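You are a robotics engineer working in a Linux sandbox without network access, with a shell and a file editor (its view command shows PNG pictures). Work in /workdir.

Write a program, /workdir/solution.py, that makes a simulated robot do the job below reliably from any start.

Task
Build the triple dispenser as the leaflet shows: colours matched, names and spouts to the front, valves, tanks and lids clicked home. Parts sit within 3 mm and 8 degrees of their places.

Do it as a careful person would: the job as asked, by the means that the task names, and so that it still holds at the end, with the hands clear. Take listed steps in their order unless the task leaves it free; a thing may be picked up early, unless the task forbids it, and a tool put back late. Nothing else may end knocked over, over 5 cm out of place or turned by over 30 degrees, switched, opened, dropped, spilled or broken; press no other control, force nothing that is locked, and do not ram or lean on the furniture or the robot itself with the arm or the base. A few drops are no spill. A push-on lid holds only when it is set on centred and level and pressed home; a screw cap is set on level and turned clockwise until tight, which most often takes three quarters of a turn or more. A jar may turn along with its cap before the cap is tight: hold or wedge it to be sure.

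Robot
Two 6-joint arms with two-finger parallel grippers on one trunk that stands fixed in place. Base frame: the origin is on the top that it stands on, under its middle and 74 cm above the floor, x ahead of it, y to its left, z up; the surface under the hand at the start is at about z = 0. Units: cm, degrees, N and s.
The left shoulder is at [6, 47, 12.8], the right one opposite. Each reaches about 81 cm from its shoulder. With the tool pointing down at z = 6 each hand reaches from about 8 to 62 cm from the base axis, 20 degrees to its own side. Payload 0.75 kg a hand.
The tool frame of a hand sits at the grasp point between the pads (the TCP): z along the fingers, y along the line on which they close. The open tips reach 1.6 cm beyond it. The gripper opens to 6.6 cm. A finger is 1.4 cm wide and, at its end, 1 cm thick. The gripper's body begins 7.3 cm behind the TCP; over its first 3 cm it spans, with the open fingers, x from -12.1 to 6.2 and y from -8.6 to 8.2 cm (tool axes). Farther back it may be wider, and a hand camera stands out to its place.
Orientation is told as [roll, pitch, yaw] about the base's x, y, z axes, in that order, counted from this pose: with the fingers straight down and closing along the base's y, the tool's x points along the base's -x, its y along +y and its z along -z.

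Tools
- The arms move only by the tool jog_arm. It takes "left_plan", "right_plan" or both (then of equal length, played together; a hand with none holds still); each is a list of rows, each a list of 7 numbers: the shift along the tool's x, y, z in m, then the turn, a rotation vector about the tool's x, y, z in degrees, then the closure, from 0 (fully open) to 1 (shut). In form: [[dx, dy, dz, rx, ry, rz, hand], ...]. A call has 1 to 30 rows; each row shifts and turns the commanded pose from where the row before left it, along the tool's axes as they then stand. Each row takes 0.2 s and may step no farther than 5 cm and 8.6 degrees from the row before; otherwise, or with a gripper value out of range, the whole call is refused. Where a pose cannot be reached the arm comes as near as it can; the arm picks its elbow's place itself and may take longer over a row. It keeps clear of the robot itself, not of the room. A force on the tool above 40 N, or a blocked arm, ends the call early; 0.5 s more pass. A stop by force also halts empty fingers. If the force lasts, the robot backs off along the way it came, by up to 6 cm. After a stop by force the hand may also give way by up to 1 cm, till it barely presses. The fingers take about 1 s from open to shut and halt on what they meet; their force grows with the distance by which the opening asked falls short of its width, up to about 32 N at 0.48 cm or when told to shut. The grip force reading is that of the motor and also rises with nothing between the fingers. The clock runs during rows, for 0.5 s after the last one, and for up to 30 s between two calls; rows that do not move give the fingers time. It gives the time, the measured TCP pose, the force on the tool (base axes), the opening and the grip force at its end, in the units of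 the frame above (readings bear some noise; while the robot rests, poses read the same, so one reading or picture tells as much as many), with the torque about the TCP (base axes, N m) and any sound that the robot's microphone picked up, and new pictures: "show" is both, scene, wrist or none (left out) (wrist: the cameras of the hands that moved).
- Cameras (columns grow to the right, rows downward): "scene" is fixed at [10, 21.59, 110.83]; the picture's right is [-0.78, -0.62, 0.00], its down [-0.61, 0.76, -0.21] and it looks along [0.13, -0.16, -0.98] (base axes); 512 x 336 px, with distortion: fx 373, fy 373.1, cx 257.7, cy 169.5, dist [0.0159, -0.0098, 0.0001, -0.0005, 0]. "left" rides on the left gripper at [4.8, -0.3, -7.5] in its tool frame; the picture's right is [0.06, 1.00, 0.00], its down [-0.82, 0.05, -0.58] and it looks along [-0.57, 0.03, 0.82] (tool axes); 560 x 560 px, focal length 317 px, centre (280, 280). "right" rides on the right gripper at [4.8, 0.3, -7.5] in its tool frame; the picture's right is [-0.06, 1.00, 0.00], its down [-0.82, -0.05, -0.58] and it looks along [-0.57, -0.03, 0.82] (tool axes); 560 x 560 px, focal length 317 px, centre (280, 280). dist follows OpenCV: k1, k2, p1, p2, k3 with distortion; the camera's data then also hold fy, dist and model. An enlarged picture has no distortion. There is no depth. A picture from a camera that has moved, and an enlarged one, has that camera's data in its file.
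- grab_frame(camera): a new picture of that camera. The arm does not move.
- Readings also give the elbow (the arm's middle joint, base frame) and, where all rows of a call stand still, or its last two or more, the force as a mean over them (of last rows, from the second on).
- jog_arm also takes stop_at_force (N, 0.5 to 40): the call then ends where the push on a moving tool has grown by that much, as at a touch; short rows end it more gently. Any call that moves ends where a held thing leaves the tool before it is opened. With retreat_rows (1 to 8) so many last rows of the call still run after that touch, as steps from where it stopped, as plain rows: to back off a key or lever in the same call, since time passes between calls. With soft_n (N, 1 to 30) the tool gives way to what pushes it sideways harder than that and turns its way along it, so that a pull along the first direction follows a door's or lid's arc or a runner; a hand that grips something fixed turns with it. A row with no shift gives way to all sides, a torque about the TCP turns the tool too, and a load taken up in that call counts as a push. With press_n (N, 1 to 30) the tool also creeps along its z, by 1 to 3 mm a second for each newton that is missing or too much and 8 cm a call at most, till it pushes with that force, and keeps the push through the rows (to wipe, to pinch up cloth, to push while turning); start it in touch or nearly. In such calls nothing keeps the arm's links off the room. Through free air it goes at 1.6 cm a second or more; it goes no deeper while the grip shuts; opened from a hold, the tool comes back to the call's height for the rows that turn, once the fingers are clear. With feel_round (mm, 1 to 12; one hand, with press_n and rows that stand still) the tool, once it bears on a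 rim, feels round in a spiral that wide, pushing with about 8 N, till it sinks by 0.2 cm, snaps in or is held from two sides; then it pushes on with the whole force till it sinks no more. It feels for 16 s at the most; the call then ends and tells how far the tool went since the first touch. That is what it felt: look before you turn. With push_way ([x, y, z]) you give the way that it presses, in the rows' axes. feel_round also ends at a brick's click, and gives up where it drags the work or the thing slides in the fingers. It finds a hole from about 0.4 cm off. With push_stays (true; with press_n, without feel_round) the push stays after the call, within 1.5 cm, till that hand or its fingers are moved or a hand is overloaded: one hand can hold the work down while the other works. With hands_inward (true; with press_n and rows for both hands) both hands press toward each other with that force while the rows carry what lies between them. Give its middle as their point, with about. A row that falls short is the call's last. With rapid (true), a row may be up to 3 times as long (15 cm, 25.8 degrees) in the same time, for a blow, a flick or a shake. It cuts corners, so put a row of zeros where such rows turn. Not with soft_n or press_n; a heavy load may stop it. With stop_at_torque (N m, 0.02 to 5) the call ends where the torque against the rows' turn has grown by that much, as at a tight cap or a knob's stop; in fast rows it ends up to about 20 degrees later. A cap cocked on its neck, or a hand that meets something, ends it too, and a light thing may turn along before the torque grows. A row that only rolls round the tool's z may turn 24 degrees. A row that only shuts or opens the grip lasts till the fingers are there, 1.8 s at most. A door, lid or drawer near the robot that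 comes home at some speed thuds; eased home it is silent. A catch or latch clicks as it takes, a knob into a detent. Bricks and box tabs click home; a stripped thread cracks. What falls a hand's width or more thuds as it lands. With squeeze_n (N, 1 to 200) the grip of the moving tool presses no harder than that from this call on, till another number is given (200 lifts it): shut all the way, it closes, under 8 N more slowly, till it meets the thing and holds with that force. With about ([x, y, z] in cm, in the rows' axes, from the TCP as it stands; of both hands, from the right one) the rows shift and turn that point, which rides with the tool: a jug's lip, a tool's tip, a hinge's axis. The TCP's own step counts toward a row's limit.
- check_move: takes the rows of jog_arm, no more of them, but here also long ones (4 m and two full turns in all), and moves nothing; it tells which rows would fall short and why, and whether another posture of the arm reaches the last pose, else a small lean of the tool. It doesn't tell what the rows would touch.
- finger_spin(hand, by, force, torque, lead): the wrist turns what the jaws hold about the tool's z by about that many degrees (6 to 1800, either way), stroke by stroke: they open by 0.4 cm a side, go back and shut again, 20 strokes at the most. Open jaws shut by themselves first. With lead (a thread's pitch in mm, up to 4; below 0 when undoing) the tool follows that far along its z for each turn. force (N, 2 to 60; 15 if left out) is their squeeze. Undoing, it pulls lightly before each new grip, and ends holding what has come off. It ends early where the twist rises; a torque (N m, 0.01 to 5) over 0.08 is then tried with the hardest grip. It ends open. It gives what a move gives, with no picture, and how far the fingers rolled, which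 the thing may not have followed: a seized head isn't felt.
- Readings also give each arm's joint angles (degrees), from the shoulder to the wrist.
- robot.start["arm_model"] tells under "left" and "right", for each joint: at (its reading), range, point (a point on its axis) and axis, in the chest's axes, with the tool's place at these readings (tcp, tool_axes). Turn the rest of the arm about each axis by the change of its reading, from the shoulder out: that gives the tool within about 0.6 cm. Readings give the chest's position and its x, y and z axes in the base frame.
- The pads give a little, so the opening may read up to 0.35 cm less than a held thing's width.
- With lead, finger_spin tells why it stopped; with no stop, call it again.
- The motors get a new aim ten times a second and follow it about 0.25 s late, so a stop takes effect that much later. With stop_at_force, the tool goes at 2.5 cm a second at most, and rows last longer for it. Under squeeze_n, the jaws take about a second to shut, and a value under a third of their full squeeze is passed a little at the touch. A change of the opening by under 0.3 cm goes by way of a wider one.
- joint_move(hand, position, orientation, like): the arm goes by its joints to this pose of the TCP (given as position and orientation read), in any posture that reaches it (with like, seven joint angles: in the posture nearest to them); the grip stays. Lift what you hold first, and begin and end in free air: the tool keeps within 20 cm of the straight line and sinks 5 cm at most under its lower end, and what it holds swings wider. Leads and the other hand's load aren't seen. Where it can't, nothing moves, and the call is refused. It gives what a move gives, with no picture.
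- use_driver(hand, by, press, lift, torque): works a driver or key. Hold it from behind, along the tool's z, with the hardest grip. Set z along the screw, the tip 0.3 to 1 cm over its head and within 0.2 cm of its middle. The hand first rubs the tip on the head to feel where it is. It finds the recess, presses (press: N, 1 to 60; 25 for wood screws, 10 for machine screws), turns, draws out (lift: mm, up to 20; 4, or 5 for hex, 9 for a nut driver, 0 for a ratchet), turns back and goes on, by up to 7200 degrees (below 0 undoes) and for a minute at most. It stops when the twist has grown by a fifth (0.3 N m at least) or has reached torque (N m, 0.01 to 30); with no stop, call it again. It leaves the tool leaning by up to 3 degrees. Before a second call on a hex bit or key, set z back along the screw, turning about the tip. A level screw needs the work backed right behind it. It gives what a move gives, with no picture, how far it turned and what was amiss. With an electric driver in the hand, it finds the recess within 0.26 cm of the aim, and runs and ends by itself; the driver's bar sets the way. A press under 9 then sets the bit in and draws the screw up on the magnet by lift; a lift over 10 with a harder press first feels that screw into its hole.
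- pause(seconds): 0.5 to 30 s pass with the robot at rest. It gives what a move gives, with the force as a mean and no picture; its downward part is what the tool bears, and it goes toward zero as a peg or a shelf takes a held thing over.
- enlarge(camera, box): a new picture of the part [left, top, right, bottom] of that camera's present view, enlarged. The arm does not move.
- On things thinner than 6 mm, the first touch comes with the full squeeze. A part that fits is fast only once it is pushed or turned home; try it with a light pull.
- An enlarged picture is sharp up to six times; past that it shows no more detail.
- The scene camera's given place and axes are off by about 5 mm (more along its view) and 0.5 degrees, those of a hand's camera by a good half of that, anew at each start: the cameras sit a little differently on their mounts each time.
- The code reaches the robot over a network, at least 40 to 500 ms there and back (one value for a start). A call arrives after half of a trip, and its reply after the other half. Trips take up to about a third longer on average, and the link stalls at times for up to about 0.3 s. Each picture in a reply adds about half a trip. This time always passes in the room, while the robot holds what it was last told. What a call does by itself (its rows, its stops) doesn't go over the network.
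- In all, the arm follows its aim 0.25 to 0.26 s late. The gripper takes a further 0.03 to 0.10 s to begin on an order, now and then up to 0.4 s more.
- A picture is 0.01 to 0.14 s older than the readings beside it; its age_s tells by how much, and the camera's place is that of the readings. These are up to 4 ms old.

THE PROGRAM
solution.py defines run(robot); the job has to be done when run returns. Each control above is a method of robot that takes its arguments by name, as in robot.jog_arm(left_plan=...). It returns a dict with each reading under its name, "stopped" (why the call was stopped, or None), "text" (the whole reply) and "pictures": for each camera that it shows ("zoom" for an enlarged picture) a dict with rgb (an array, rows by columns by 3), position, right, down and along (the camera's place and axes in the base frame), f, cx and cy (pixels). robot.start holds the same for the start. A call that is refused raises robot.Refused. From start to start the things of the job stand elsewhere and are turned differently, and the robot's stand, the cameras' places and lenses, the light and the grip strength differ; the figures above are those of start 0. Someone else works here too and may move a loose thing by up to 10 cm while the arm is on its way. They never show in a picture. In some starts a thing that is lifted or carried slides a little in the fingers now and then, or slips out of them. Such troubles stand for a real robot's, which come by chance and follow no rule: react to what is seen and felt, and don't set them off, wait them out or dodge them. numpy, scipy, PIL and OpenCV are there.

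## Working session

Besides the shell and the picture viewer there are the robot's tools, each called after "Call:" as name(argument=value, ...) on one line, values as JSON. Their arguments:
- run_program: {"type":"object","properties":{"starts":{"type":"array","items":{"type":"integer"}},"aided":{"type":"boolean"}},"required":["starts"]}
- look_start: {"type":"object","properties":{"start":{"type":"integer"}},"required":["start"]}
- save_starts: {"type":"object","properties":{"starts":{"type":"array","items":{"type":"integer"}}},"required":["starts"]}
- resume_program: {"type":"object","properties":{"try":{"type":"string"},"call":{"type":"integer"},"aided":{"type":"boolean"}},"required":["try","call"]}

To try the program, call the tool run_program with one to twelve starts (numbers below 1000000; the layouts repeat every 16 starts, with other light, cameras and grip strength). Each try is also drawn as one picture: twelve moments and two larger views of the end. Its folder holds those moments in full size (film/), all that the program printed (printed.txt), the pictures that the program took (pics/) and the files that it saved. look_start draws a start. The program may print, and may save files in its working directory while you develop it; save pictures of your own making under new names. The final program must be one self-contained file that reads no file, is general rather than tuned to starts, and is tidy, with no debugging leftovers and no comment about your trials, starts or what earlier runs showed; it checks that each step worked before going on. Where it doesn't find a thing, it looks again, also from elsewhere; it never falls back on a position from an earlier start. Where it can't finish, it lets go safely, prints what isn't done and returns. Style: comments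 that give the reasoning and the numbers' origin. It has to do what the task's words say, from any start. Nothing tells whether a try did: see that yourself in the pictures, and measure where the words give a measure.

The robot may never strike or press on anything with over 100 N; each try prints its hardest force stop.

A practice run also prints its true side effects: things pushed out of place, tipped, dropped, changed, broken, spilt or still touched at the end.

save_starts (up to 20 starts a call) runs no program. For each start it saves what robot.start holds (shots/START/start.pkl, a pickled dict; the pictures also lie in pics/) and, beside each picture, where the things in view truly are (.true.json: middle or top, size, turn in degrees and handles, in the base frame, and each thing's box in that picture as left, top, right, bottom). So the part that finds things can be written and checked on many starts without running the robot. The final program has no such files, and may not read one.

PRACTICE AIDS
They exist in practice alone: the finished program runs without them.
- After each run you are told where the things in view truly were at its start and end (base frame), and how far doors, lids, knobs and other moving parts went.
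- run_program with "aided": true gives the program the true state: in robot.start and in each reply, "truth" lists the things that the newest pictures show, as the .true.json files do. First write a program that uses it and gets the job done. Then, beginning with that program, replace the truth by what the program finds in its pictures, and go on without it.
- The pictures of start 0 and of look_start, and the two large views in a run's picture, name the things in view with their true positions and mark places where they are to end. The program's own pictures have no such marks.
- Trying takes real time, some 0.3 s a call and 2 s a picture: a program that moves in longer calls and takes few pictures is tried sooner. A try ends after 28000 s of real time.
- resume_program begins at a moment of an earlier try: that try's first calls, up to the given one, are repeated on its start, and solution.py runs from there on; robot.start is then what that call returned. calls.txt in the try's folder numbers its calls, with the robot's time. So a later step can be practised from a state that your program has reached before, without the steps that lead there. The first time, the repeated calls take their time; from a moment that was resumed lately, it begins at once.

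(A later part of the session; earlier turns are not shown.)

```bash
cd /workdir && cat src/55_fallen.py; sed -n 50,247p src/30_vision.py | grep -n "" | sed -n 60,200p | cut -d: -f2-
```

```text
# ---------------------------------------------------------------------------
# Parts that have fallen may lie any way up and on top of anything. Their
# poses are found from several pictures together.
# ---------------------------------------------------------------------------

# The turns in which each kind comes to rest on a table, its heading aside.
RESTING = {"plate": ((0, 0, 0), (0, 90, 0), (90, 0, 0)), "strainer": ((0, 0, 0), (0, 73, 0), (0, 180, 0))}
RESTING |= dict.fromkeys(("valve", "seal", "tank", "lid"), ((0, 0, 0), (0, 90, 0)))


@functools.cache
def whole_solids(kind, colour):
    """What is fitted to find a part. A strainer has little colour, so each of its faces is set off by its shade."""
    if kind != "strainer":
        return part_solids(kind, colour)[:1]
    faces = [((2.35, 1.8), (2.35, 2.9)), ((1.85, 0.02), (2.1, 0.8), (2.1, 1.8)), ((2.3, 2.9), (2.3, 3.0)),
             ((1.89, 3.0), (1.89, 3.02)), ((1.85, 0), (1.85, 0.02))]
    return [Solid(lathe(*rings), f"shade {k}") for k, rings in enumerate(faces)]


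@functools.cache
def attitudes(kind, resting):
    """Rotations about 20 degrees apart that give all of a kind's outlines, or those of it at rest on a table."""
    spins = np.arange(0, {"plate": 180, "valve": 90}.get(kind, 1), 18)
    if resting:
        return [turn(z=yaw) @ turn(*rest) for rest in RESTING[kind] for yaw in (range(0, 360, 18) if sum(rest) % 180 else spins)]
    k = np.arange(100)
    leans, bearings = np.degrees(np.arccos(0.99 - k / 50)), 137.5 * k     # a spiral that covers a sphere evenly
    return [turn(z=bearing) @ turn(y=lean) @ turn(z=spin) for lean, bearing in zip(leans, bearings)
            for spin in spins if lean < 90 or kind == "strainer"]


class Shot:
    """An enlarged picture, kept with the camera's pose and the known things in it. `votes` is a
    coarse copy: 1 where it shows the colour sought, -1 where not, 0 where a known thing has that colour."""

    def __init__(self, view, camera, others, colour):
        self.view, self.camera, self.coarse = view, camera, view.shrunk(8)
        which, depth = self.coarse.cast(others, np.argwhere(np.ones(self.coarse.size[::-1]))[:, ::-1].astype(float))
        self.others, self.depth = [others[k] for k in set(which) - {-1}], depth.reshape(self.coarse.size[::-1])
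        self.votes = patches(self.coarse, colour, others)

    def see(self, solids, pose):
        return [(solid, inv(self.camera) @ pose) for solid in solids]

    def vote(self, points):
        """The votes for these points being part of it; none for those that are hidden."""
        seen = apply(inv(self.camera), points)
        pixels = self.coarse.pixels(seen)
        columns, rows = np.moveaxis(np.round(pixels).astype(int).clip(0, self.coarse.size - 1), -1, 0)
        return self.votes[rows, columns] * (self.depth[rows, columns] > seen[..., 2] - 0.5) * self.coarse.inside(pixels, 0)

    def match(self, solids, pose, middle):
        """Slides an outline by up to 5 pixels to where it fits best. Gives how well, from -1 to 1, and the pose there."""
        shape, seen = self.coarse.mask(self.see(solids, pose)).astype(np.float32), apply(inv(self.camera) @ pose, middle)
        pattern = shape - 0.8 * (cv2.dilate(shape, np.ones((5, 5))) - shape)
        votes = cv2.copyMakeBorder(self.votes * (self.depth > seen[2] - 1), *[5] * 4, cv2.BORDER_CONSTANT)
        _, score, _, place = cv2.minMaxLoc(cv2.matchTemplate(votes, pattern, cv2.TM_CCORR))
        slid = self.camera[:3, :2] @ np.subtract(place, 5) * seen[2] / self.coarse.f
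        return score / (np.abs(pattern).sum() + 1), shift(*slid) @ pose

    def show(self, part, pose, points, facing=None):
        """The colours at those of these points of a part that nothing hides, or None if that is under half of them."""
        seen = apply(inv(self.camera) @ pose, points)
        pixels, way = self.view.pixels(seen), self.camera[:3, 3] - apply(pose, points[0])
        depth = self.view.cast(self.see(part.solids[:1], pose) + self.others, pixels)[1]
        pixels = pixels[self.view.inside(pixels) & (depth > seen[:, 2] - 0.3)]
        slanting = facing is not None and angle_between(pose[:3, :3] @ facing, way) > (58 if part.kind == "lid" else 70)
        return None if slanting or len(pixels) < len(points) / 2 else self.view.sample(pixels[:, None])[:, 0]


def patches(view, colour, others):
    """1 where a view shows a colour, -1 where not, and 0 where one of these (solid, pose) would."""
    like = likeness(view.image, "pale" if colour == "white" else colour)
    shows = like > 0.3
    if colour == "black":
        # The base is nearly as dark as a seal, and so is a coloured part in the shade.
        bare = view.mask([(solid, pose) for solid, pose in others if not solid.colour])
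        bare &= ~view.mask([(solid, pose) for solid, pose in others if solid.colour])
        shows = (like > 0.55 + 0.4 * bare) & (np.max([likeness(view.image, other) for other in COLOURS], 0) < 0.45)
    alike = [(solid, pose) for solid, pose in others if solid.colour == colour or (solid.pale and colour == "white")]
    unknown = ~view.mask(alike, grow=1)
    return np.where(binary_fill_holes(shows & unknown), 1, -1.0 * unknown).astype(np.float32)


def find_middle(shots, part, near):
    """The place near a point that most pictures vote for."""
    steps = np.arange(-5, 5.1, 0.4)
    grid = np.stack(np.meshgrid(steps, steps, steps, indexing="ij"), -1) + near
    votes = sum(shot.vote(grid) for shot in shots) * (grid[..., 2] > 0) - len(shots) * (grid[..., 2] <= 0)
    return grid.reshape(-1, 3)[gaussian_filter(votes, np.ptp(part.corners, axis=0).mean() / 2, mode="nearest").argmax()]


def find_outline(shots, part, near):
    """Fits a part's outline to all the pictures. Gives a score (near 1 for a clear fit), whether it rests on the table,
    its pose, and its pose in each picture. These differ, as each camera's own place is in doubt by about 2 mm."""
    solids = whole_solids(part.kind, part.colour)
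    corners = np.concatenate([solid.corners for solid in solids])
    middle = np.array([0, 0, corners[:, 2].max() / 2])

    def merge(poses):
        """The last of these poses, moved to where the rays from the cameras through all of them meet."""
        rays = [apply(pose, middle) - shot.camera[:3, 3] for shot, pose in zip(shots, poses)]
        across = [np.eye(3) - np.outer(ray, ray) / (ray @ ray) for ray in rays]
        point = np.linalg.solve(sum(across), sum(a @ shot.camera[:3, 3] for a, shot in zip(across, shots)))
        return shift(*point - apply(poses[-1], middle)) @ poses[-1]

    def slide(pose):
        scores, poses = zip(*(shot.match(solids, pose, middle) for shot in shots))
        return np.mean(scores), list(poses)

    def refine(poses, resting):
        pose, fits = merge(poses), []
        for doubt, reaches in ((1, (12, 7, 4)), (0.3, (4, 3))):
            # Turns are about its middle, in the robot's axes. Only they are handed on from picture to picture.
            carry = adjoint(inv(pose) @ shift(*apply(pose, middle)))
            cov = spread(0, 0, 0, *np.multiply((1, 1, 10) if resting else (10, 10, 10), doubt))
            for k, shot in enumerate(shots):
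                start = shift(*apply(poses[k], middle) - apply(pose, middle)) @ pose
                cov = block_diag(spread(0.25, 0.25, 0.25), cov[3:, 3:] + spread(0.3, 0.3, 0.3))
                fits.append(Fit(shot.view, solids, inv(shot.camera) @ start, carry @ cov @ carry.T, shot.others, reaches, step=9))
                pose = poses[k] = shot.camera @ fits[-1].pose
                cov = np.linalg.solve(carry, np.linalg.solve(carry, fits[-1].cov).T)
        pose = merge(poses)
        support, lowest = sum(fit.hits for fit in fits) / (sum(fit.seen for fit in fits) + 1), apply(pose, corners)[:, 2].min()
        # A fit that is free to turn always gains a little, so rest on the table gets a start.
        resting = resting and lowest < 0.6
        return (support + slide(pose)[0]) / 2 + 0.05 * resting + 0.3 * min(lowest + 0.4, 0), resting, pose, poses

    start, results = shift(*find_middle(shots, part, near)), []
    for resting in (True, False):
        tries = [slide(start @ attitude @ shift(*-middle)) for attitude in attitudes(part.kind, resting)]
        tries.sort(key=lambda t: -t[0])
        # A strainer's outline is much the same every way up, so more of its poses are refined.
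        count = 22 if resting and part.kind == "strainer" else 4
        results += [refine(slide(merge(poses))[1], resting) for _, poses in tries[:count]]
    return max(results, key=lambda t: t[0])


def disc(radius, z):
    return np.concatenate([lathe((r, z), n=16) for r in np.linspace(0.2, 1, 5) * radius])


def marks(shot, part, pose):
    """How well a picture agrees with a pose in what the outline does not tell: each mark counts up to 1 for or against."""
    def share(points, test, middle, facing=None):
        colours = shot.show(part, pose, np.array(points), facing)
        return 0.0 if colours is None else float(np.clip(test(colours) / middle - 1, -1, 1))

    def uneven(colours):
        return np.ptp(np.percentile(np.log(colours.mean(1) + 0.05), (10, 90))) / 2.5

    def lettered(colours):
        # White letters lift the colour's weakest channel well above that of the bare face.
        return (colours.min(1) > 1.5 * np.percentile(colours.min(1), 20) + 0.03).mean()

    if part.kind in ("lid", "strainer"):
        # The hollow end is shaded unevenly, the closed one is not.
        top, radius, sign = (3.0, 1.4, 1) if part.kind == "strainer" else (2.4, 2.1, -1)
        return sign * (share(disc(radius, top), uneven, 0.05, (0, 0, 1)) - share(disc(radius, 0), uneven, 0.05, (0, 0, -1)))
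    if part.kind == "tank":
        # An opaque band runs round it from 0.3 to 2.1 cm up.
        bearing = np.arctan2(*apply(inv(pose), shot.camera[:3, 3])[1::-1]) + np.linspace(-0.7, 0.7, 12)
        strip = np.array([(2.4 * np.cos(a), 2.4 * np.sin(a), up) for a in bearing for up in (0, 0.4, 0.8)])
        foot, top = (shot.show(part, pose, strip + (0, 0, z)) for z in (0.8, 6.4))
        depth = [np.median(np.ptp(colours, axis=1) / colours.mean(1)) for colours in (foot, top) if colours is not None]
        return float(np.clip(np.log(depth[0] / depth[1]) / 0.2, -1, 1)) if len(depth) == 2 else 0.0
    if part.kind == "plate":
        # The letters stand above the middle, clear of the slot's rim.
        def face(x, low, high):
            points = [(x, y, z) for y in np.linspace(-1.6, 1.6, 50) for z in np.linspace(low, high, 6)]
            return share(points, lettered, 0.07, (x, 0, 0))

        return face(-0.7, 1.1, 1.9) - face(0.7, 1.1, 1.9) + face(-0.7, 1.5, 1.9) - face(-0.7, 0.5, 0.9)
    if part.kind == "valve":
        def grey(colours):
            return (likeness(colours, part.colour) < 0.2).mean()

        # The stub and the push bar hide the faces behind them. The spout mirrors light and dark in streaks.
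        bar = [(-2.3, y, z) for y in np.linspace(-1.2, 1.2, 12) for z in (2.4, 2.65, 2.9)]
        spout = [(x, y, 1.4) for x in np.linspace(-4.5, -2.9, 14) for y in (-0.25, 0, 0.25)]
        return (share(disc(0.6, 3.6), grey, 0.4, (0, 0, 1)) - share(disc(0.6, 0), grey, 0.4, (0, 0, -1))
                + share(bar, grey, 0.3, (-1, 0, 0)) - share(np.multiply(bar, (-1, 1, 1)), grey, 0.3, (1, 0, 0))
                + 0.5 * share(spout, lambda colours: uneven(colours) * grey(colours), 0.15))
    return 0.0


def find_pose(shots, part, near, axis):
    """Gives a score, whether the part rests on the table, its pose, and by how much its marks lead those of
    any other pose. Its axis is expected along `axis`, whose length weighs like that many marks."""
    score, resting, pose, poses = find_outline(shots, part, near)
    middle = shift(z=3.6 / 2 if part.kind == "valve" else part.corners[:, 2].max() / 2)
    twins = [middle @ turn(x=flip) @ turn(z=spin) @ inv(middle)
             for flip in (0, 180) for spin in range(0, 360, {"plate": 180, "valve": 90}.get(part.kind, 360))]
    # Nothing reaches into the table.
    scores = np.array([sum(marks(shot, part, seen @ twin) for shot, seen in zip(shots, poses)) + (pose @ twin)[:3, 2] @ axis
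                       - 9 * (part.lowest(pose @ twin) < -1) for twin in twins])
    return score, resting, pose @ twins[scores.argmax()], scores.max() - np.sort(scores)[-2]
        """Slides a model up to `reach` pixels to where its colours stand out
        most from what surrounds it. Gives the new pose and that contrast."""
        drawn = self.mask([(solid, pose) for solid in solids if solid.colour])
        if not drawn.any():
            return pose, 0.0
        x, y, width, height = cv2.boundingRect(drawn.astype(np.uint8))
        room = reach + 6
        window = np.s_[max(y - room, 0):y + height + room, max(x - room, 0):x + width + room]
        free, total = ~self.mask(others)[window], 0.0
        for colour in {solid.colour for solid in solids} - {None}:
            shape = self.mask([(solid, pose) for solid in solids if solid.colour == colour and not solid.hole])
            shape = (shape & ~self.mask([(solid, pose) for solid in solids if solid.hole]))[window].astype(np.float32)
            pattern = shape - cv2.GaussianBlur(shape, (0, 0), 3)
            like = likeness(self.image[window], colour).clip(0, 1.3)
            detail = cv2.copyMakeBorder((like - cv2.GaussianBlur(like, (0, 0), 8)) * free, *[reach] * 4, cv2.BORDER_CONSTANT)
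            total = total + cv2.matchTemplate(detail, pattern, cv2.TM_CCORR) / (np.abs(pattern).sum() + 30)
        _, contrast, _, place = cv2.minMaxLoc(total)
        middle = np.array([x + width / 2, y + height / 2])
        return frame(rotation=swing(self.rays(middle), self.rays(middle + place - reach))) @ pose, contrast

    def outline(self, solid, pose, step):
        """Points every `step` pixels round a solid's outline: in its own axes,
        in the picture, and the outward directions there."""
        corners = apply(pose, solid.corners)
        if corners[:, 2].min() < 1:
            return np.zeros((0, 3)), np.zeros((0, 2)), np.zeros((0, 2))
        flat = self.pixels(corners)
        a = cv2.convexHull(flat.astype(np.float32), returnPoints=False)[:, 0]
        b = np.roll(a, -1)
        sides = flat[b] - flat[a]
        lengths = norm(sides, axis=1) + 1e-9
        ends = np.r_[0, np.cumsum(lengths)]
        along = np.arange(step / 2, ends[-1], step)
        k = np.searchsorted(ends, along) - 1
        a, b, share = a[k], b[k], ((along - ends[k]) / lengths[k])[:, None]
        pixels = flat[a] + share * sides[k]
        normals = sides[k, ::-1] * (1, -1) / lengths[k, None]
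        normals *= np.sign(((pixels - flat.mean(0)) * normals).sum(1))[:, None]
        share = share * corners[a, 2:] / (share * corners[a, 2:] + (1 - share) * corners[b, 2:])
        return solid.corners[a] * (1 - share) + solid.corners[b] * share, pixels, normals

    def edges(self, pixels, normals, colour, reach):
        """Looks up to `reach` pixels along each normal for the step out of this
        colour. Gives the edge's offset and its strength."""
        steps = np.arange(-reach - 4, reach + 4.1, 0.5)
        sideways = np.array([-1.5, 0, 1.5])[:, None] * (normals[:, ::-1] * (1, -1))[:, None, None]
        line = self.sample(pixels[:, None, None] + steps[:, None, None] * normals[:, None, None] + sideways).mean(2)
        # A face seen at a glancing angle mirrors the room and keeps only a quarter
        # of its colour. Levelling off the scale makes its outer edge the strongest.
        like = likeness(line, colour)
        total = np.cumsum(0.55 * np.tanh(like / 0.3) if colour in COLOURS else like, 1)
        k, rows = np.arange(8, len(steps) - 8), np.arange(len(pixels))
        strength = (total[:, k - 1] - total[:, k - 6] - total[:, k + 5] + total[:, k]) / 5
        strength = np.abs(strength) if colour.startswith("shade") else strength
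        best = np.argmax(np.minimum(strength, 0.4 + 0.3 * strength) * (1 - 0.5 * (steps[k] / reach) ** 2), 1)
        # The share of each pixel that has the inner colour places the edge to a fraction of a pixel.
        around = line[rows[:, None], k[best, None] + np.arange(-7, 8)]
        inner, outer = around[:, 1:4].mean(1), around[:, -4:-1].mean(1)
        contrast = inner - outer
        share = np.einsum("nkc,nc->nk", around[:, 3:-3] - outer[:, None], contrast)
        share = np.clip(share / ((contrast ** 2).sum(1, keepdims=True) + 1e-9), 0, 1)
        return steps[k[best]] + (share.sum(1) - 4.5) / 2, strength[rows, best]


class Fit:
    """A model fitted to a view.

    `pose` and `cov` say where the solids are expected in the camera's axes and
    how surely (as a twist in the solids' own axes); `others` are the (solid,
    pose) that may hide them. Afterwards `pose` and `cov` include what the
    picture shows, `seen` counts the outline points that ought to be visible
    and `support` is the share of them that lie on an edge."""

    # Neighbouring edge points share their errors, so each counts as worse than it is.
    EDGE_SIGMA = 1.3
    WEAKEST_EDGE = 0.14

    def __init__(self, view, solids, pose, cov, others=(), reaches=(14, 8, 4, 3), step=5):
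        self.view, self.solids, self.others, self.step = view, solids, list(others), step
        prior, change = np.linalg.inv(cov), np.zeros(6)
        self.pose, self.information = pose, np.zeros((6, 6))
        # An enlarged picture also enlarges what the model has wrong.
        scale = float(np.clip(view.f / 450, 1, 2))
        sigma = self.EDGE_SIGMA * scale
        for reach in np.round(np.multiply(reaches, scale)):
            points, targets, normals = self.measure(reach)
            for width in (reach, 0.6 * reach, 0.35 * reach, 0.35 * reach):
                error, slopes = self.errors(points, targets, normals)
                weights = 1 / (1 + (error / width) ** 2) ** 2 / max(sigma, 0.35 * reach) ** 2
                self.information = slopes.T @ (slopes * weights[:, None])
                change -= np.linalg.solve(self.information + prior, slopes.T @ (weights * error) + prior @ change)
                self.pose = pose @ twist(change)
        self.on_edge = np.abs(self.errors(points, targets, normals)[0]) < sigma
        self.targets = targets
        self.cov = np.linalg.inv(self.information + prior)
        self.change = change
        self.hits = int(self.on_edge.sum())
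        self.support = self.hits / max(self.seen, 1)

    def measure(self, reach):
        view = self.view
        drawn = [(k, s) for k, s in enumerate(self.solids) if s.colour]
        outlines = [view.outline(solid, self.pose, self.step) for _, solid in drawn]
        owner = np.concatenate([np.full(len(o[0]), k) for (k, _), o in zip(drawn, outlines)]).astype(int)
        points, pixels, normals = (np.concatenate(column) for column in zip(*outlines))
        scene = [(solid, self.pose) for solid in self.solids] + self.others
        colours = np.array([solid.colour or "" for solid, _ in scene] + [""])
        colour, hole = colours[owner], np.array([s.hole for s in self.solids])[owner]
        # A point counts if nothing lies before it, and its own colour does not go on beyond it.
        own = len(self.solids)
        within = view.cast(scene, pixels - 0.7 * normals)[0]
        beyond, behind = view.cast(scene, pixels + 3 * normals)
        depth = apply(self.pose, points)[:, 2]
        open_beyond = (colours[beyond] != colour) & ((beyond < own) | (behind > depth - 0.6))
        visible = (within < own) & (colours[within] == colour) & (hole | open_beyond) & view.inside(pixels)
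        normals = np.where(hole[:, None], -normals, normals)
        found, offsets = np.zeros(len(points), bool), np.zeros(len(points))
        for name in set(colour[visible]):
            k = np.flatnonzero(visible & (colour == name))
            offsets[k], strength = view.edges(pixels[k], normals[k], name, reach)
            found[k] = strength > self.WEAKEST_EDGE
        # An edge that borders on something nearer is that thing's edge. One where
        # another thing of the same colour ends tells nothing either way.
        targets = pixels + offsets[:, None] * normals
        inner = view.cast(self.others, (targets - 1.5 * normals)[found])[0]
        outer, distance = view.cast(self.others, (targets + 2 * normals)[found])
        shared = (colours[own:][inner] == colour[found]) & (colours[own:][outer] != colour[found])
        self.seen = int(visible.sum() - shared.sum())
        found[found] = (distance > depth[found] - 0.6) & ~shared
        return points[found], targets[found], normals[found]

    def errors(self, points, targets, normals):
        """The points' distances from their edges, and how these change with a twist."""
        seen = apply(self.pose, points)
        depth = np.maximum(seen[:, 2:], 0.3)
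        slope = np.c_[normals, -(normals * seen[:, :2]).sum(1, keepdims=True) / depth] * self.view.f / depth
        slope = slope @ self.pose[:3, :3]
        error = ((self.view.pixels(seen) - targets) * normals).sum(1)
        return error, np.c_[slope, np.radians(np.cross(points, slope))]
```

```bash
cd /workdir && ls && wc -l src/*.py
```

```text
an1.pkl
an1.py
an1.txt
an2.py
an3.py
an4.py
an5.py
an6.py
an7.py
ba.pkl
ba.py
ba2.pkl
ba2.py
base0.pkl
bases.pkl
build.py
cal.pkl
cal_base.py
cal_fing.py
cal_fing2.py
capv.py
chk.py
dbg.py
detail.txt
dev
e.py
ed.py
ends.py
ev.pkl
ev.py
fv.py
hv.py
hv2.py
lug.py
lug2.py
lug3.py
lv.py
mk.sh
montage.py
nw.py
pics
pj.py
pk.py
plan_test.py
ps.pkl
ps.py
push.json
rect.py
resume.txt
runs
seq.py
shots
sim.py
solution.py
solution_v6.py
src
src_v1
src_v2
src_v3
src_v4
src_v5
src_v6
src_v7
src_v7b
src_v8
st1.py
st2.py
start0
t.py
t1.py
t179.py
t2.py
t3.py
t4.py
te.py
tl.py
tl2.py
ts.py
tt.py
tv.py
tv2.py
v
    89 src/10_geom.py
   150 src/20_models.py
   247 src/30_vision.py
   435 src/40_arm.py
   289 src/50_eye.py
   200 src/55_fallen.py
   356 src/60_plan.py
   230 src/70_scene.py
   313 src/80_job.py
   328 src/90_build.py
    10 src/99_run.py
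  2647 total
```

```bash
cd /workdir && cat src/90_build.py src/99_run.py
```

```text
# ---------------------------------------------------------------------------
# The job.
# ---------------------------------------------------------------------------

class Job(Hands):
    def __init__(self, robot):
        super().__init__(robot)
        self.last_kind = STEPS[0]   # of the part last handled
        self.last_place = None      # where it came from, or fell
        self.examined = []          # the (colour, place) of each patch examined in vain since then
        self.refits = collections.Counter()     # of each (kind, column)
        self.askew = []             # fitted parts that still do not look right after that

    def look_round(self):
        self.find_leaflet(self.find_dispenser())
        for side in SHOULDERS:
            self.calibrate_arm(side)
            for eye in self.survey(side):
                self.notice(eye)

    def open_columns(self, kind):
        return [column for column in self.columns
                if not any(part.kind == kind and part.column == column for part in self.fitted)]

    def candidates(self, kind, column):
        """The loose parts that may go to this place."""
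        parts = [part for part in self.loose if part.kind == kind and part.colour == PLAIN.get(kind, column) and not part.suspect]
        return parts[:len(self.open_columns(kind)) if kind in PLAIN else 1]

    def search(self, kind):
        """Looks for missing parts: at faint sightings, round where one was last, and then over the whole
        table. Once something has fallen, or all that is in vain, stray patches of their colour are examined too."""
        def missing(least):
            columns = self.open_columns(kind)
            sure = {part for column in columns for part in self.candidates(kind, column) if part.evidence > least}
            colours = [PLAIN.get(kind, column) for column in columns]
            return {colour for colour in colours if colours.count(colour) > sum(part.colour == colour for part in sure)}

        def views():
            for part in [part for part in self.loose if part.kind == kind and part.evidence <= FAINT]:
                yield self.look_at(part.middle(), 21, SHOULDERS)
            for yaws in ((-30, 0, 30), (150, 180, 210), (60, 90, 120), (240, 270, 300)) * (self.last_place is not None):
                yield self.look_at(self.last_place, 30, SHOULDERS, yaws)
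            for side in sorted(SHOULDERS, key=lambda side: side in self.parked):
                yield from self.survey(side)

        def follow_up(strays):
            for part in [part for part in self.loose if part.suspect and part.kind == kind]:
                if part in self.loose:
                    self.examine(part, part.middle())
            for colour, point in strays:
                fresh = not any(other == colour and norm(point - place) < 3 for other, place in self.examined)
                if fresh and colour in missing(0) and not self.examine(Thing(kind, colour, np.eye(4)), point):
                    self.examined.append((colour, point))

        eyes = filter(None, views())
        follow_up([])
        while missing(FAINT) and (eye := next(eyes, None)):
            self.notice(eye)
            known = self.fixed() + [part for part in self.loose if not part.suspect]
            follow_up([(colour, point) for colour in missing(0) if self.upset
                       for point in eye.strays(Thing(kind, colour, np.eye(4)), known)[:2]])
        self.upset |= bool(missing(0))

    def find_front(self, part):
        """A plate's name shows only from the side, a valve's spout also from above."""
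        tried = []

        def dislike(camera):
            way = camera[:3, 3] - part.middle()
            way /= norm(way)
            shallow = 20 * max(0, 0.55 - abs(way @ part.pose[:3, 0])) if part.kind == "plate" else 0
            return shallow + 5 * any(angle_between(way, other) < 20 for other in tried)

        while not part.front_known:
            eye = len(tried) < 4 and self.look_at(part.middle(), 21, SHOULDERS, tilts=LEANS, dislike=dislike)
            if not eye:
                raise Trouble(f"the front of the {part} is not to be seen")
            tried.append(eye.arm.camera()[:3, 3] - part.middle())
            self.notice(eye)
            if not part.front_known:
                self.measure(eye, part, 0.7)
                eye.read_front(part, self.things(but=part))

    def choose(self, kind):
        """The part and column to do next, with the direct move and a rough cost of going by the table instead."""
        columns, options = self.open_columns(kind), {}
        for column in columns:
            goal = self.calibration.base() @ self.seat(kind, column)
            for part in self.candidates(kind, column):
                self.find_front(part)
                room = self.room(but=part)
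                move = best_move(room, part, part.pose, goal)
                relay = np.inf
                if move.cost > RELAY and (part.relays < 2 or not move.side):
                    relay = RELAY + sum(best_move(room, part, pose, pose).cost for pose in (part.pose, goal)) / 2
                options[part, column] = min(move.cost, relay + 1, 99), move, relay
        if not options:
            raise Trouble(f"no {kind} is to be seen")
        parts = list(dict.fromkeys(part for part, _ in options))
        pairs = min(([pair for pair in zip(parts, order) if pair in options] for order in itertools.permutations(columns)),
                    key=lambda pairs: sum(options[pair][0] - 1000 for pair in pairs))
        # Keeping to one hand saves parking it.
        pair = min(pairs, key=lambda pair: options[pair][0] + 3 * (options[pair][1].side in self.parked))
        return *pair, *options[pair][1:]

    def carry(self, part, move, column=None):
        """Makes a move: into a column, or else to a place on the table."""
        self.last_kind, self.last_place = part.kind, part.middle()
        place = inv(self.calibration.base()) @ move.goal
        try:
            self.pick(part, move)
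            if column:
                self.insert(move.side, column, self.seat(part.kind, column) @ turn(z=heading(place)))
            else:
                part.relays += 1
                self.set_down(move.side, move.goal)
        except Trouble:
            part.failures[move.side, move.tilt] += part in self.loose or part is self.held
            if self.recover(move.side) and column and norm((self.last_place - move.goal[:3, 3])[:2]) < 1.5:
                # It fell right over its place, and may well have dropped in.
                part.pose, part.column = self.seat(part.kind, column), column
                self.fitted.append(part)
            # A part that has been left in its place, in whatever way, is looked at next.
            if part not in self.fitted:
                raise

    def recover(self, side):
        """Frees a hand after a trouble: a part that it still holds is stood on the table. Gives whether one was dropped."""
        arm, part = self.arms[side], self.held
        if part:
            arm.rest()
            if arm.opening > 0.3:
                self.put_aside(side)
                return False
            self.last_place, self.held = apply(arm.pose(), part.middle()) * (1, 1, 0), None
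            self.upset, self.examined = True, []
        arm.grip(6.6 if not part else gape(part, inv(part.pose)))
        if arm.pose()[2, 3] < CRUISE:
            arm.rise(HOVER + 2)
        return bool(part)

    def put_aside(self, side):
        """Stands the held part on a free spot near where it came from. If that
        fails three times, it is lowered until it bears on whatever is below."""
        arm, part, room = self.arms[side], self.held, self.room()
        attitude = frame(rotation=(arm.pose() @ part.pose)[:3, :3]) if part.fallen else np.eye(4)
        centre = shift(*self.last_place[:2], -part.lowest(attitude))
        spots = (centre @ turn(z=bearing) @ shift(x=distance) @ turn(z=yaw) @ attitude for distance in range(0, 25, 4)
                 for bearing in range(0, 360, 45 if distance else 360) for yaw in range(0, 360, 45))
        tried = []
        for spot in spots:
            tool = spot @ inv(part.pose)
            if (len(tried) < 3 and all(norm(spot[:2, 3] - other) > 3 for other in tried)
                    and room.distance(apply(spot, part.corners)) > 0.8
                    and station_cost(room, side, tool, gape(part, inv(part.pose)), 4) + self.guard(side, tool) < 4):
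                tried.append(spot[:2, 3])
                try:
                    return self.set_down(side, spot)
                except Trouble as trouble:
                    print(f"Trying another spot: {trouble}.")
        foot = part.pose[:3, 3]
        arm.lower(shift(z=-apply(arm.pose(), foot)[2]) @ arm.pose(), foot, -0.5, 1.2)
        part.suspect = True
        self.let_go(side, arm.pose() @ part.pose, self.sightings)

    def advance(self, kind):
        """Makes one move towards having all three parts of a kind in place."""
        for wanted in dict.fromkeys((self.last_kind, kind)):
            self.search(wanted)
        for part in self.loose:
            if part.fallen and not part.suspect:
                return self.stand_up(part)
        part, column, move, relay_cost = self.choose(kind)
        if relay_cost < move.cost:
            room = self.room(but=part)
            relay = best_relay(room, room, part, self.calibration.base() @ self.seat(kind, column))
            if relay.cost < move.cost:
                return self.carry(part, relay)
        if not move.side:
            return self.make_room(part)
        self.carry(part, move, column)
        if not self.ear.is_fast(kind, column):
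            self.settle(part)
        self.secure()

    def stand_up(self, part):
        """Makes one move towards having a fallen part stand on the table again."""
        if part.relays > 9:
            raise Trouble(f"the {part} does not stay upright")
        if (move := best_tumble(self.room(but=part), part)).side:
            self.carry(part, move)
        else:
            self.make_room(part)

    def goal_for(self, part):
        """Roughly where a part is to go; one that fits any column stands for the middle one."""
        column = min(self.columns, key=lambda column: abs(self.columns[column])) if part.kind in PLAIN else part.colour
        return self.calibration.base() @ self.seat(part.kind, column)

    def make_room(self, part):
        """Makes room for a hand at a part: pushes the part clear if
        it lies against something, or else stands a neighbour elsewhere."""
        def distance(other):
            return norm((other.middle() - part.middle())[:2]) - other.corners[:, 2].max() / 2

        self.last_kind, self.last_place = part.kind, part.middle()
        hemmed_in = part.fallen or not best_move(Room(self.fixed(), self.guard), part, part.pose, part.pose).side
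        if hemmed_in and part.relays < 9 and (move := best_shove(self.room(but=part), part)).side:
            try:
                return self.shove(part, move)
            finally:
                self.recover(move.side)
        keep_free = Thing("space", None, shift(*part.middle()[:2]), [Solid(lathe((6, 0), (6, 0.6), n=12))])
        for other in sorted(self.loose, key=distance):
            if other is not part and other.relays < 3 and other.standing() and distance(other) < 10:
                move = best_relay(self.room(but=other), self.room(but=other, more=[keep_free]), other, self.goal_for(other))
                if move.side:
                    return self.carry(other, move)
        # Perhaps it was seen amiss; it will be looked for afresh.
        self.forget(part)
        raise Trouble(f"no hand can bring the {part} to its place")

    def inspect(self, part):
        """How far a fitted part is off its place. A picture tells little along its own rays: a plate on an end of its rim
        looks right from above. So for a plate, after a fall, and to find fault, two views from different sides must agree."""
        eye = self.eyes[min(SHOULDERS, key=lambda side: side in self.parked)]
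        place, offs = apply(self.calibration.base(), part.middle()), [self.seated(eye, part)]
        for aside in (0.35, -0.35) if offs[0] > 1 or part.kind == "plate" or self.upset else ():
            if len(offs) < 2 or min(offs) <= 1 < max(offs):
                way = -0.55, aside * MIRROR[eye.arm.side], 0.75
                eye = self.look_at(place, 20, [eye.arm.side], tilts=LEANS,
                                   dislike=lambda camera: angle_between(camera[:3, 3] - place, way) / 8) or eye
                offs.append(self.seated(eye, part))
        return sorted(offs)[:2][-1]

    def settle(self, part):
        """Sees to a part that has not clicked. If it has not quite dropped home, it gets
        a tap. If it is gone or stays askew, it is to be sought and fitted anew."""
        off = self.inspect(part)
        if 1 < off < 3 and part.kind in TIPS_APART:
            self.press_top(part, (4,))
            off = self.inspect(part)
        if off <= 1 or self.ear.is_fast(part.kind, part.column):
            return
        self.refits[part.kind, part.column] += 1
        if off < np.inf and self.refits[part.kind, part.column] > 2:
            return self.askew.append(part)
        self.fitted.remove(part)
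        part.pose, part.column, part.suspect = self.calibration.base() @ part.pose, None, True
        self.upset, self.last_place, self.examined = True, part.middle(), []
        self.sightings.append(part)
        self.believe()
        raise Trouble(f"the {part} does not sit in its place")

    def unclicked(self):
        """The parts whose catches ought to hold by now, but are not known to."""
        return [part for part in self.fitted if part.kind in Ear.FRAILTY and not self.ear.is_fast(part.kind, part.column)]

    def secure(self):
        """Presses parts home, the likeliest to be loose first. A valve that is
        fast may let go under the fingers, so at even odds it is tried last."""
        troubles = collections.Counter()

        def urgency(part):
            return self.ear.doubt(part.kind, part.column) / 3 ** troubles[part] * (0.7 if part.kind == "valve" else 1)

        for _ in range(12):
            if not self.unclicked():
                return
            part = max(self.unclicked(), key=urgency)
            try:
                self.press_home(part)
                part.failures.clear()
            except Trouble as trouble:
                print(f"Going on: {trouble}.")
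                troubles[part] += 1
                for side in set(SHOULDERS) - self.parked:
                    self.recover(side)

    def clear_the_way(self):
        """Strainers and lids close to the base are harder to reach once the tanks stand; those are moved first."""
        towers = self.dispenser([Thing(kind, column, self.seat(kind, column))
                                 for kind in ("tank", "lid") for column in self.columns], base=False)
        for part in [part for part in self.loose if part.kind in ("strainer", "lid") and part.standing()]:
            room, later = self.room(but=part), self.room(but=part, more=towers)
            if best_move(later, part, part.pose, part.pose).cost > best_move(room, part, part.pose, part.pose).cost + RELAY:
                # The goal is taken high, clear of the towers, which only stand for what is to come.
                move = best_relay(room, later, part, shift(z=4) @ self.goal_for(part))
                if move.side:
                    self.carry(part, move)

    def persist(self, action, done, tries):
        """Repeats an action until it is done, or has met with so many troubles."""
        while not done():
            try:
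                action()
            except Trouble as trouble:
                tries -= 1
                if not tries or self.held:
                    raise
                print(f"Trying again: {trouble}.")

    def build(self):
        self.look_round()
        for kind in STEPS:
            if kind == "tank":
                try:
                    self.clear_the_way()
                except Trouble as trouble:
                    print(f"Going on: {trouble}.")
            self.persist(lambda: self.advance(kind), lambda: not self.open_columns(kind), 10)
        self.secure()

    def finish(self):
        """Lets go, takes both hands away and tells what is not done."""
        for side in set(SHOULDERS) - self.parked:
            try:
                self.recover(side)
                self.park(side)
            except Exception as trouble:
                print(f"The {side} hand stays where it is: {trouble}.")
        undone = [f"{column} {kind}" for kind in STEPS for column in self.open_columns(kind)]
        undone += [f"{part.column} {part.kind} (askew)" for part in self.askew]
        undone += [f"{part.column} {part.kind} (not clicked home)" for part in self.unclicked()]
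        print("Not done: " + ", ".join(undone) + "." if undone or not self.columns else "The dispenser is built.")


def run(robot):
    job = Job(robot)
    try:
        job.build()
    except Exception as trouble:
        # Whatever has gone wrong, the hands still have to let go safely.
        print(f"Giving up: {trouble}.")
    job.finish()
```

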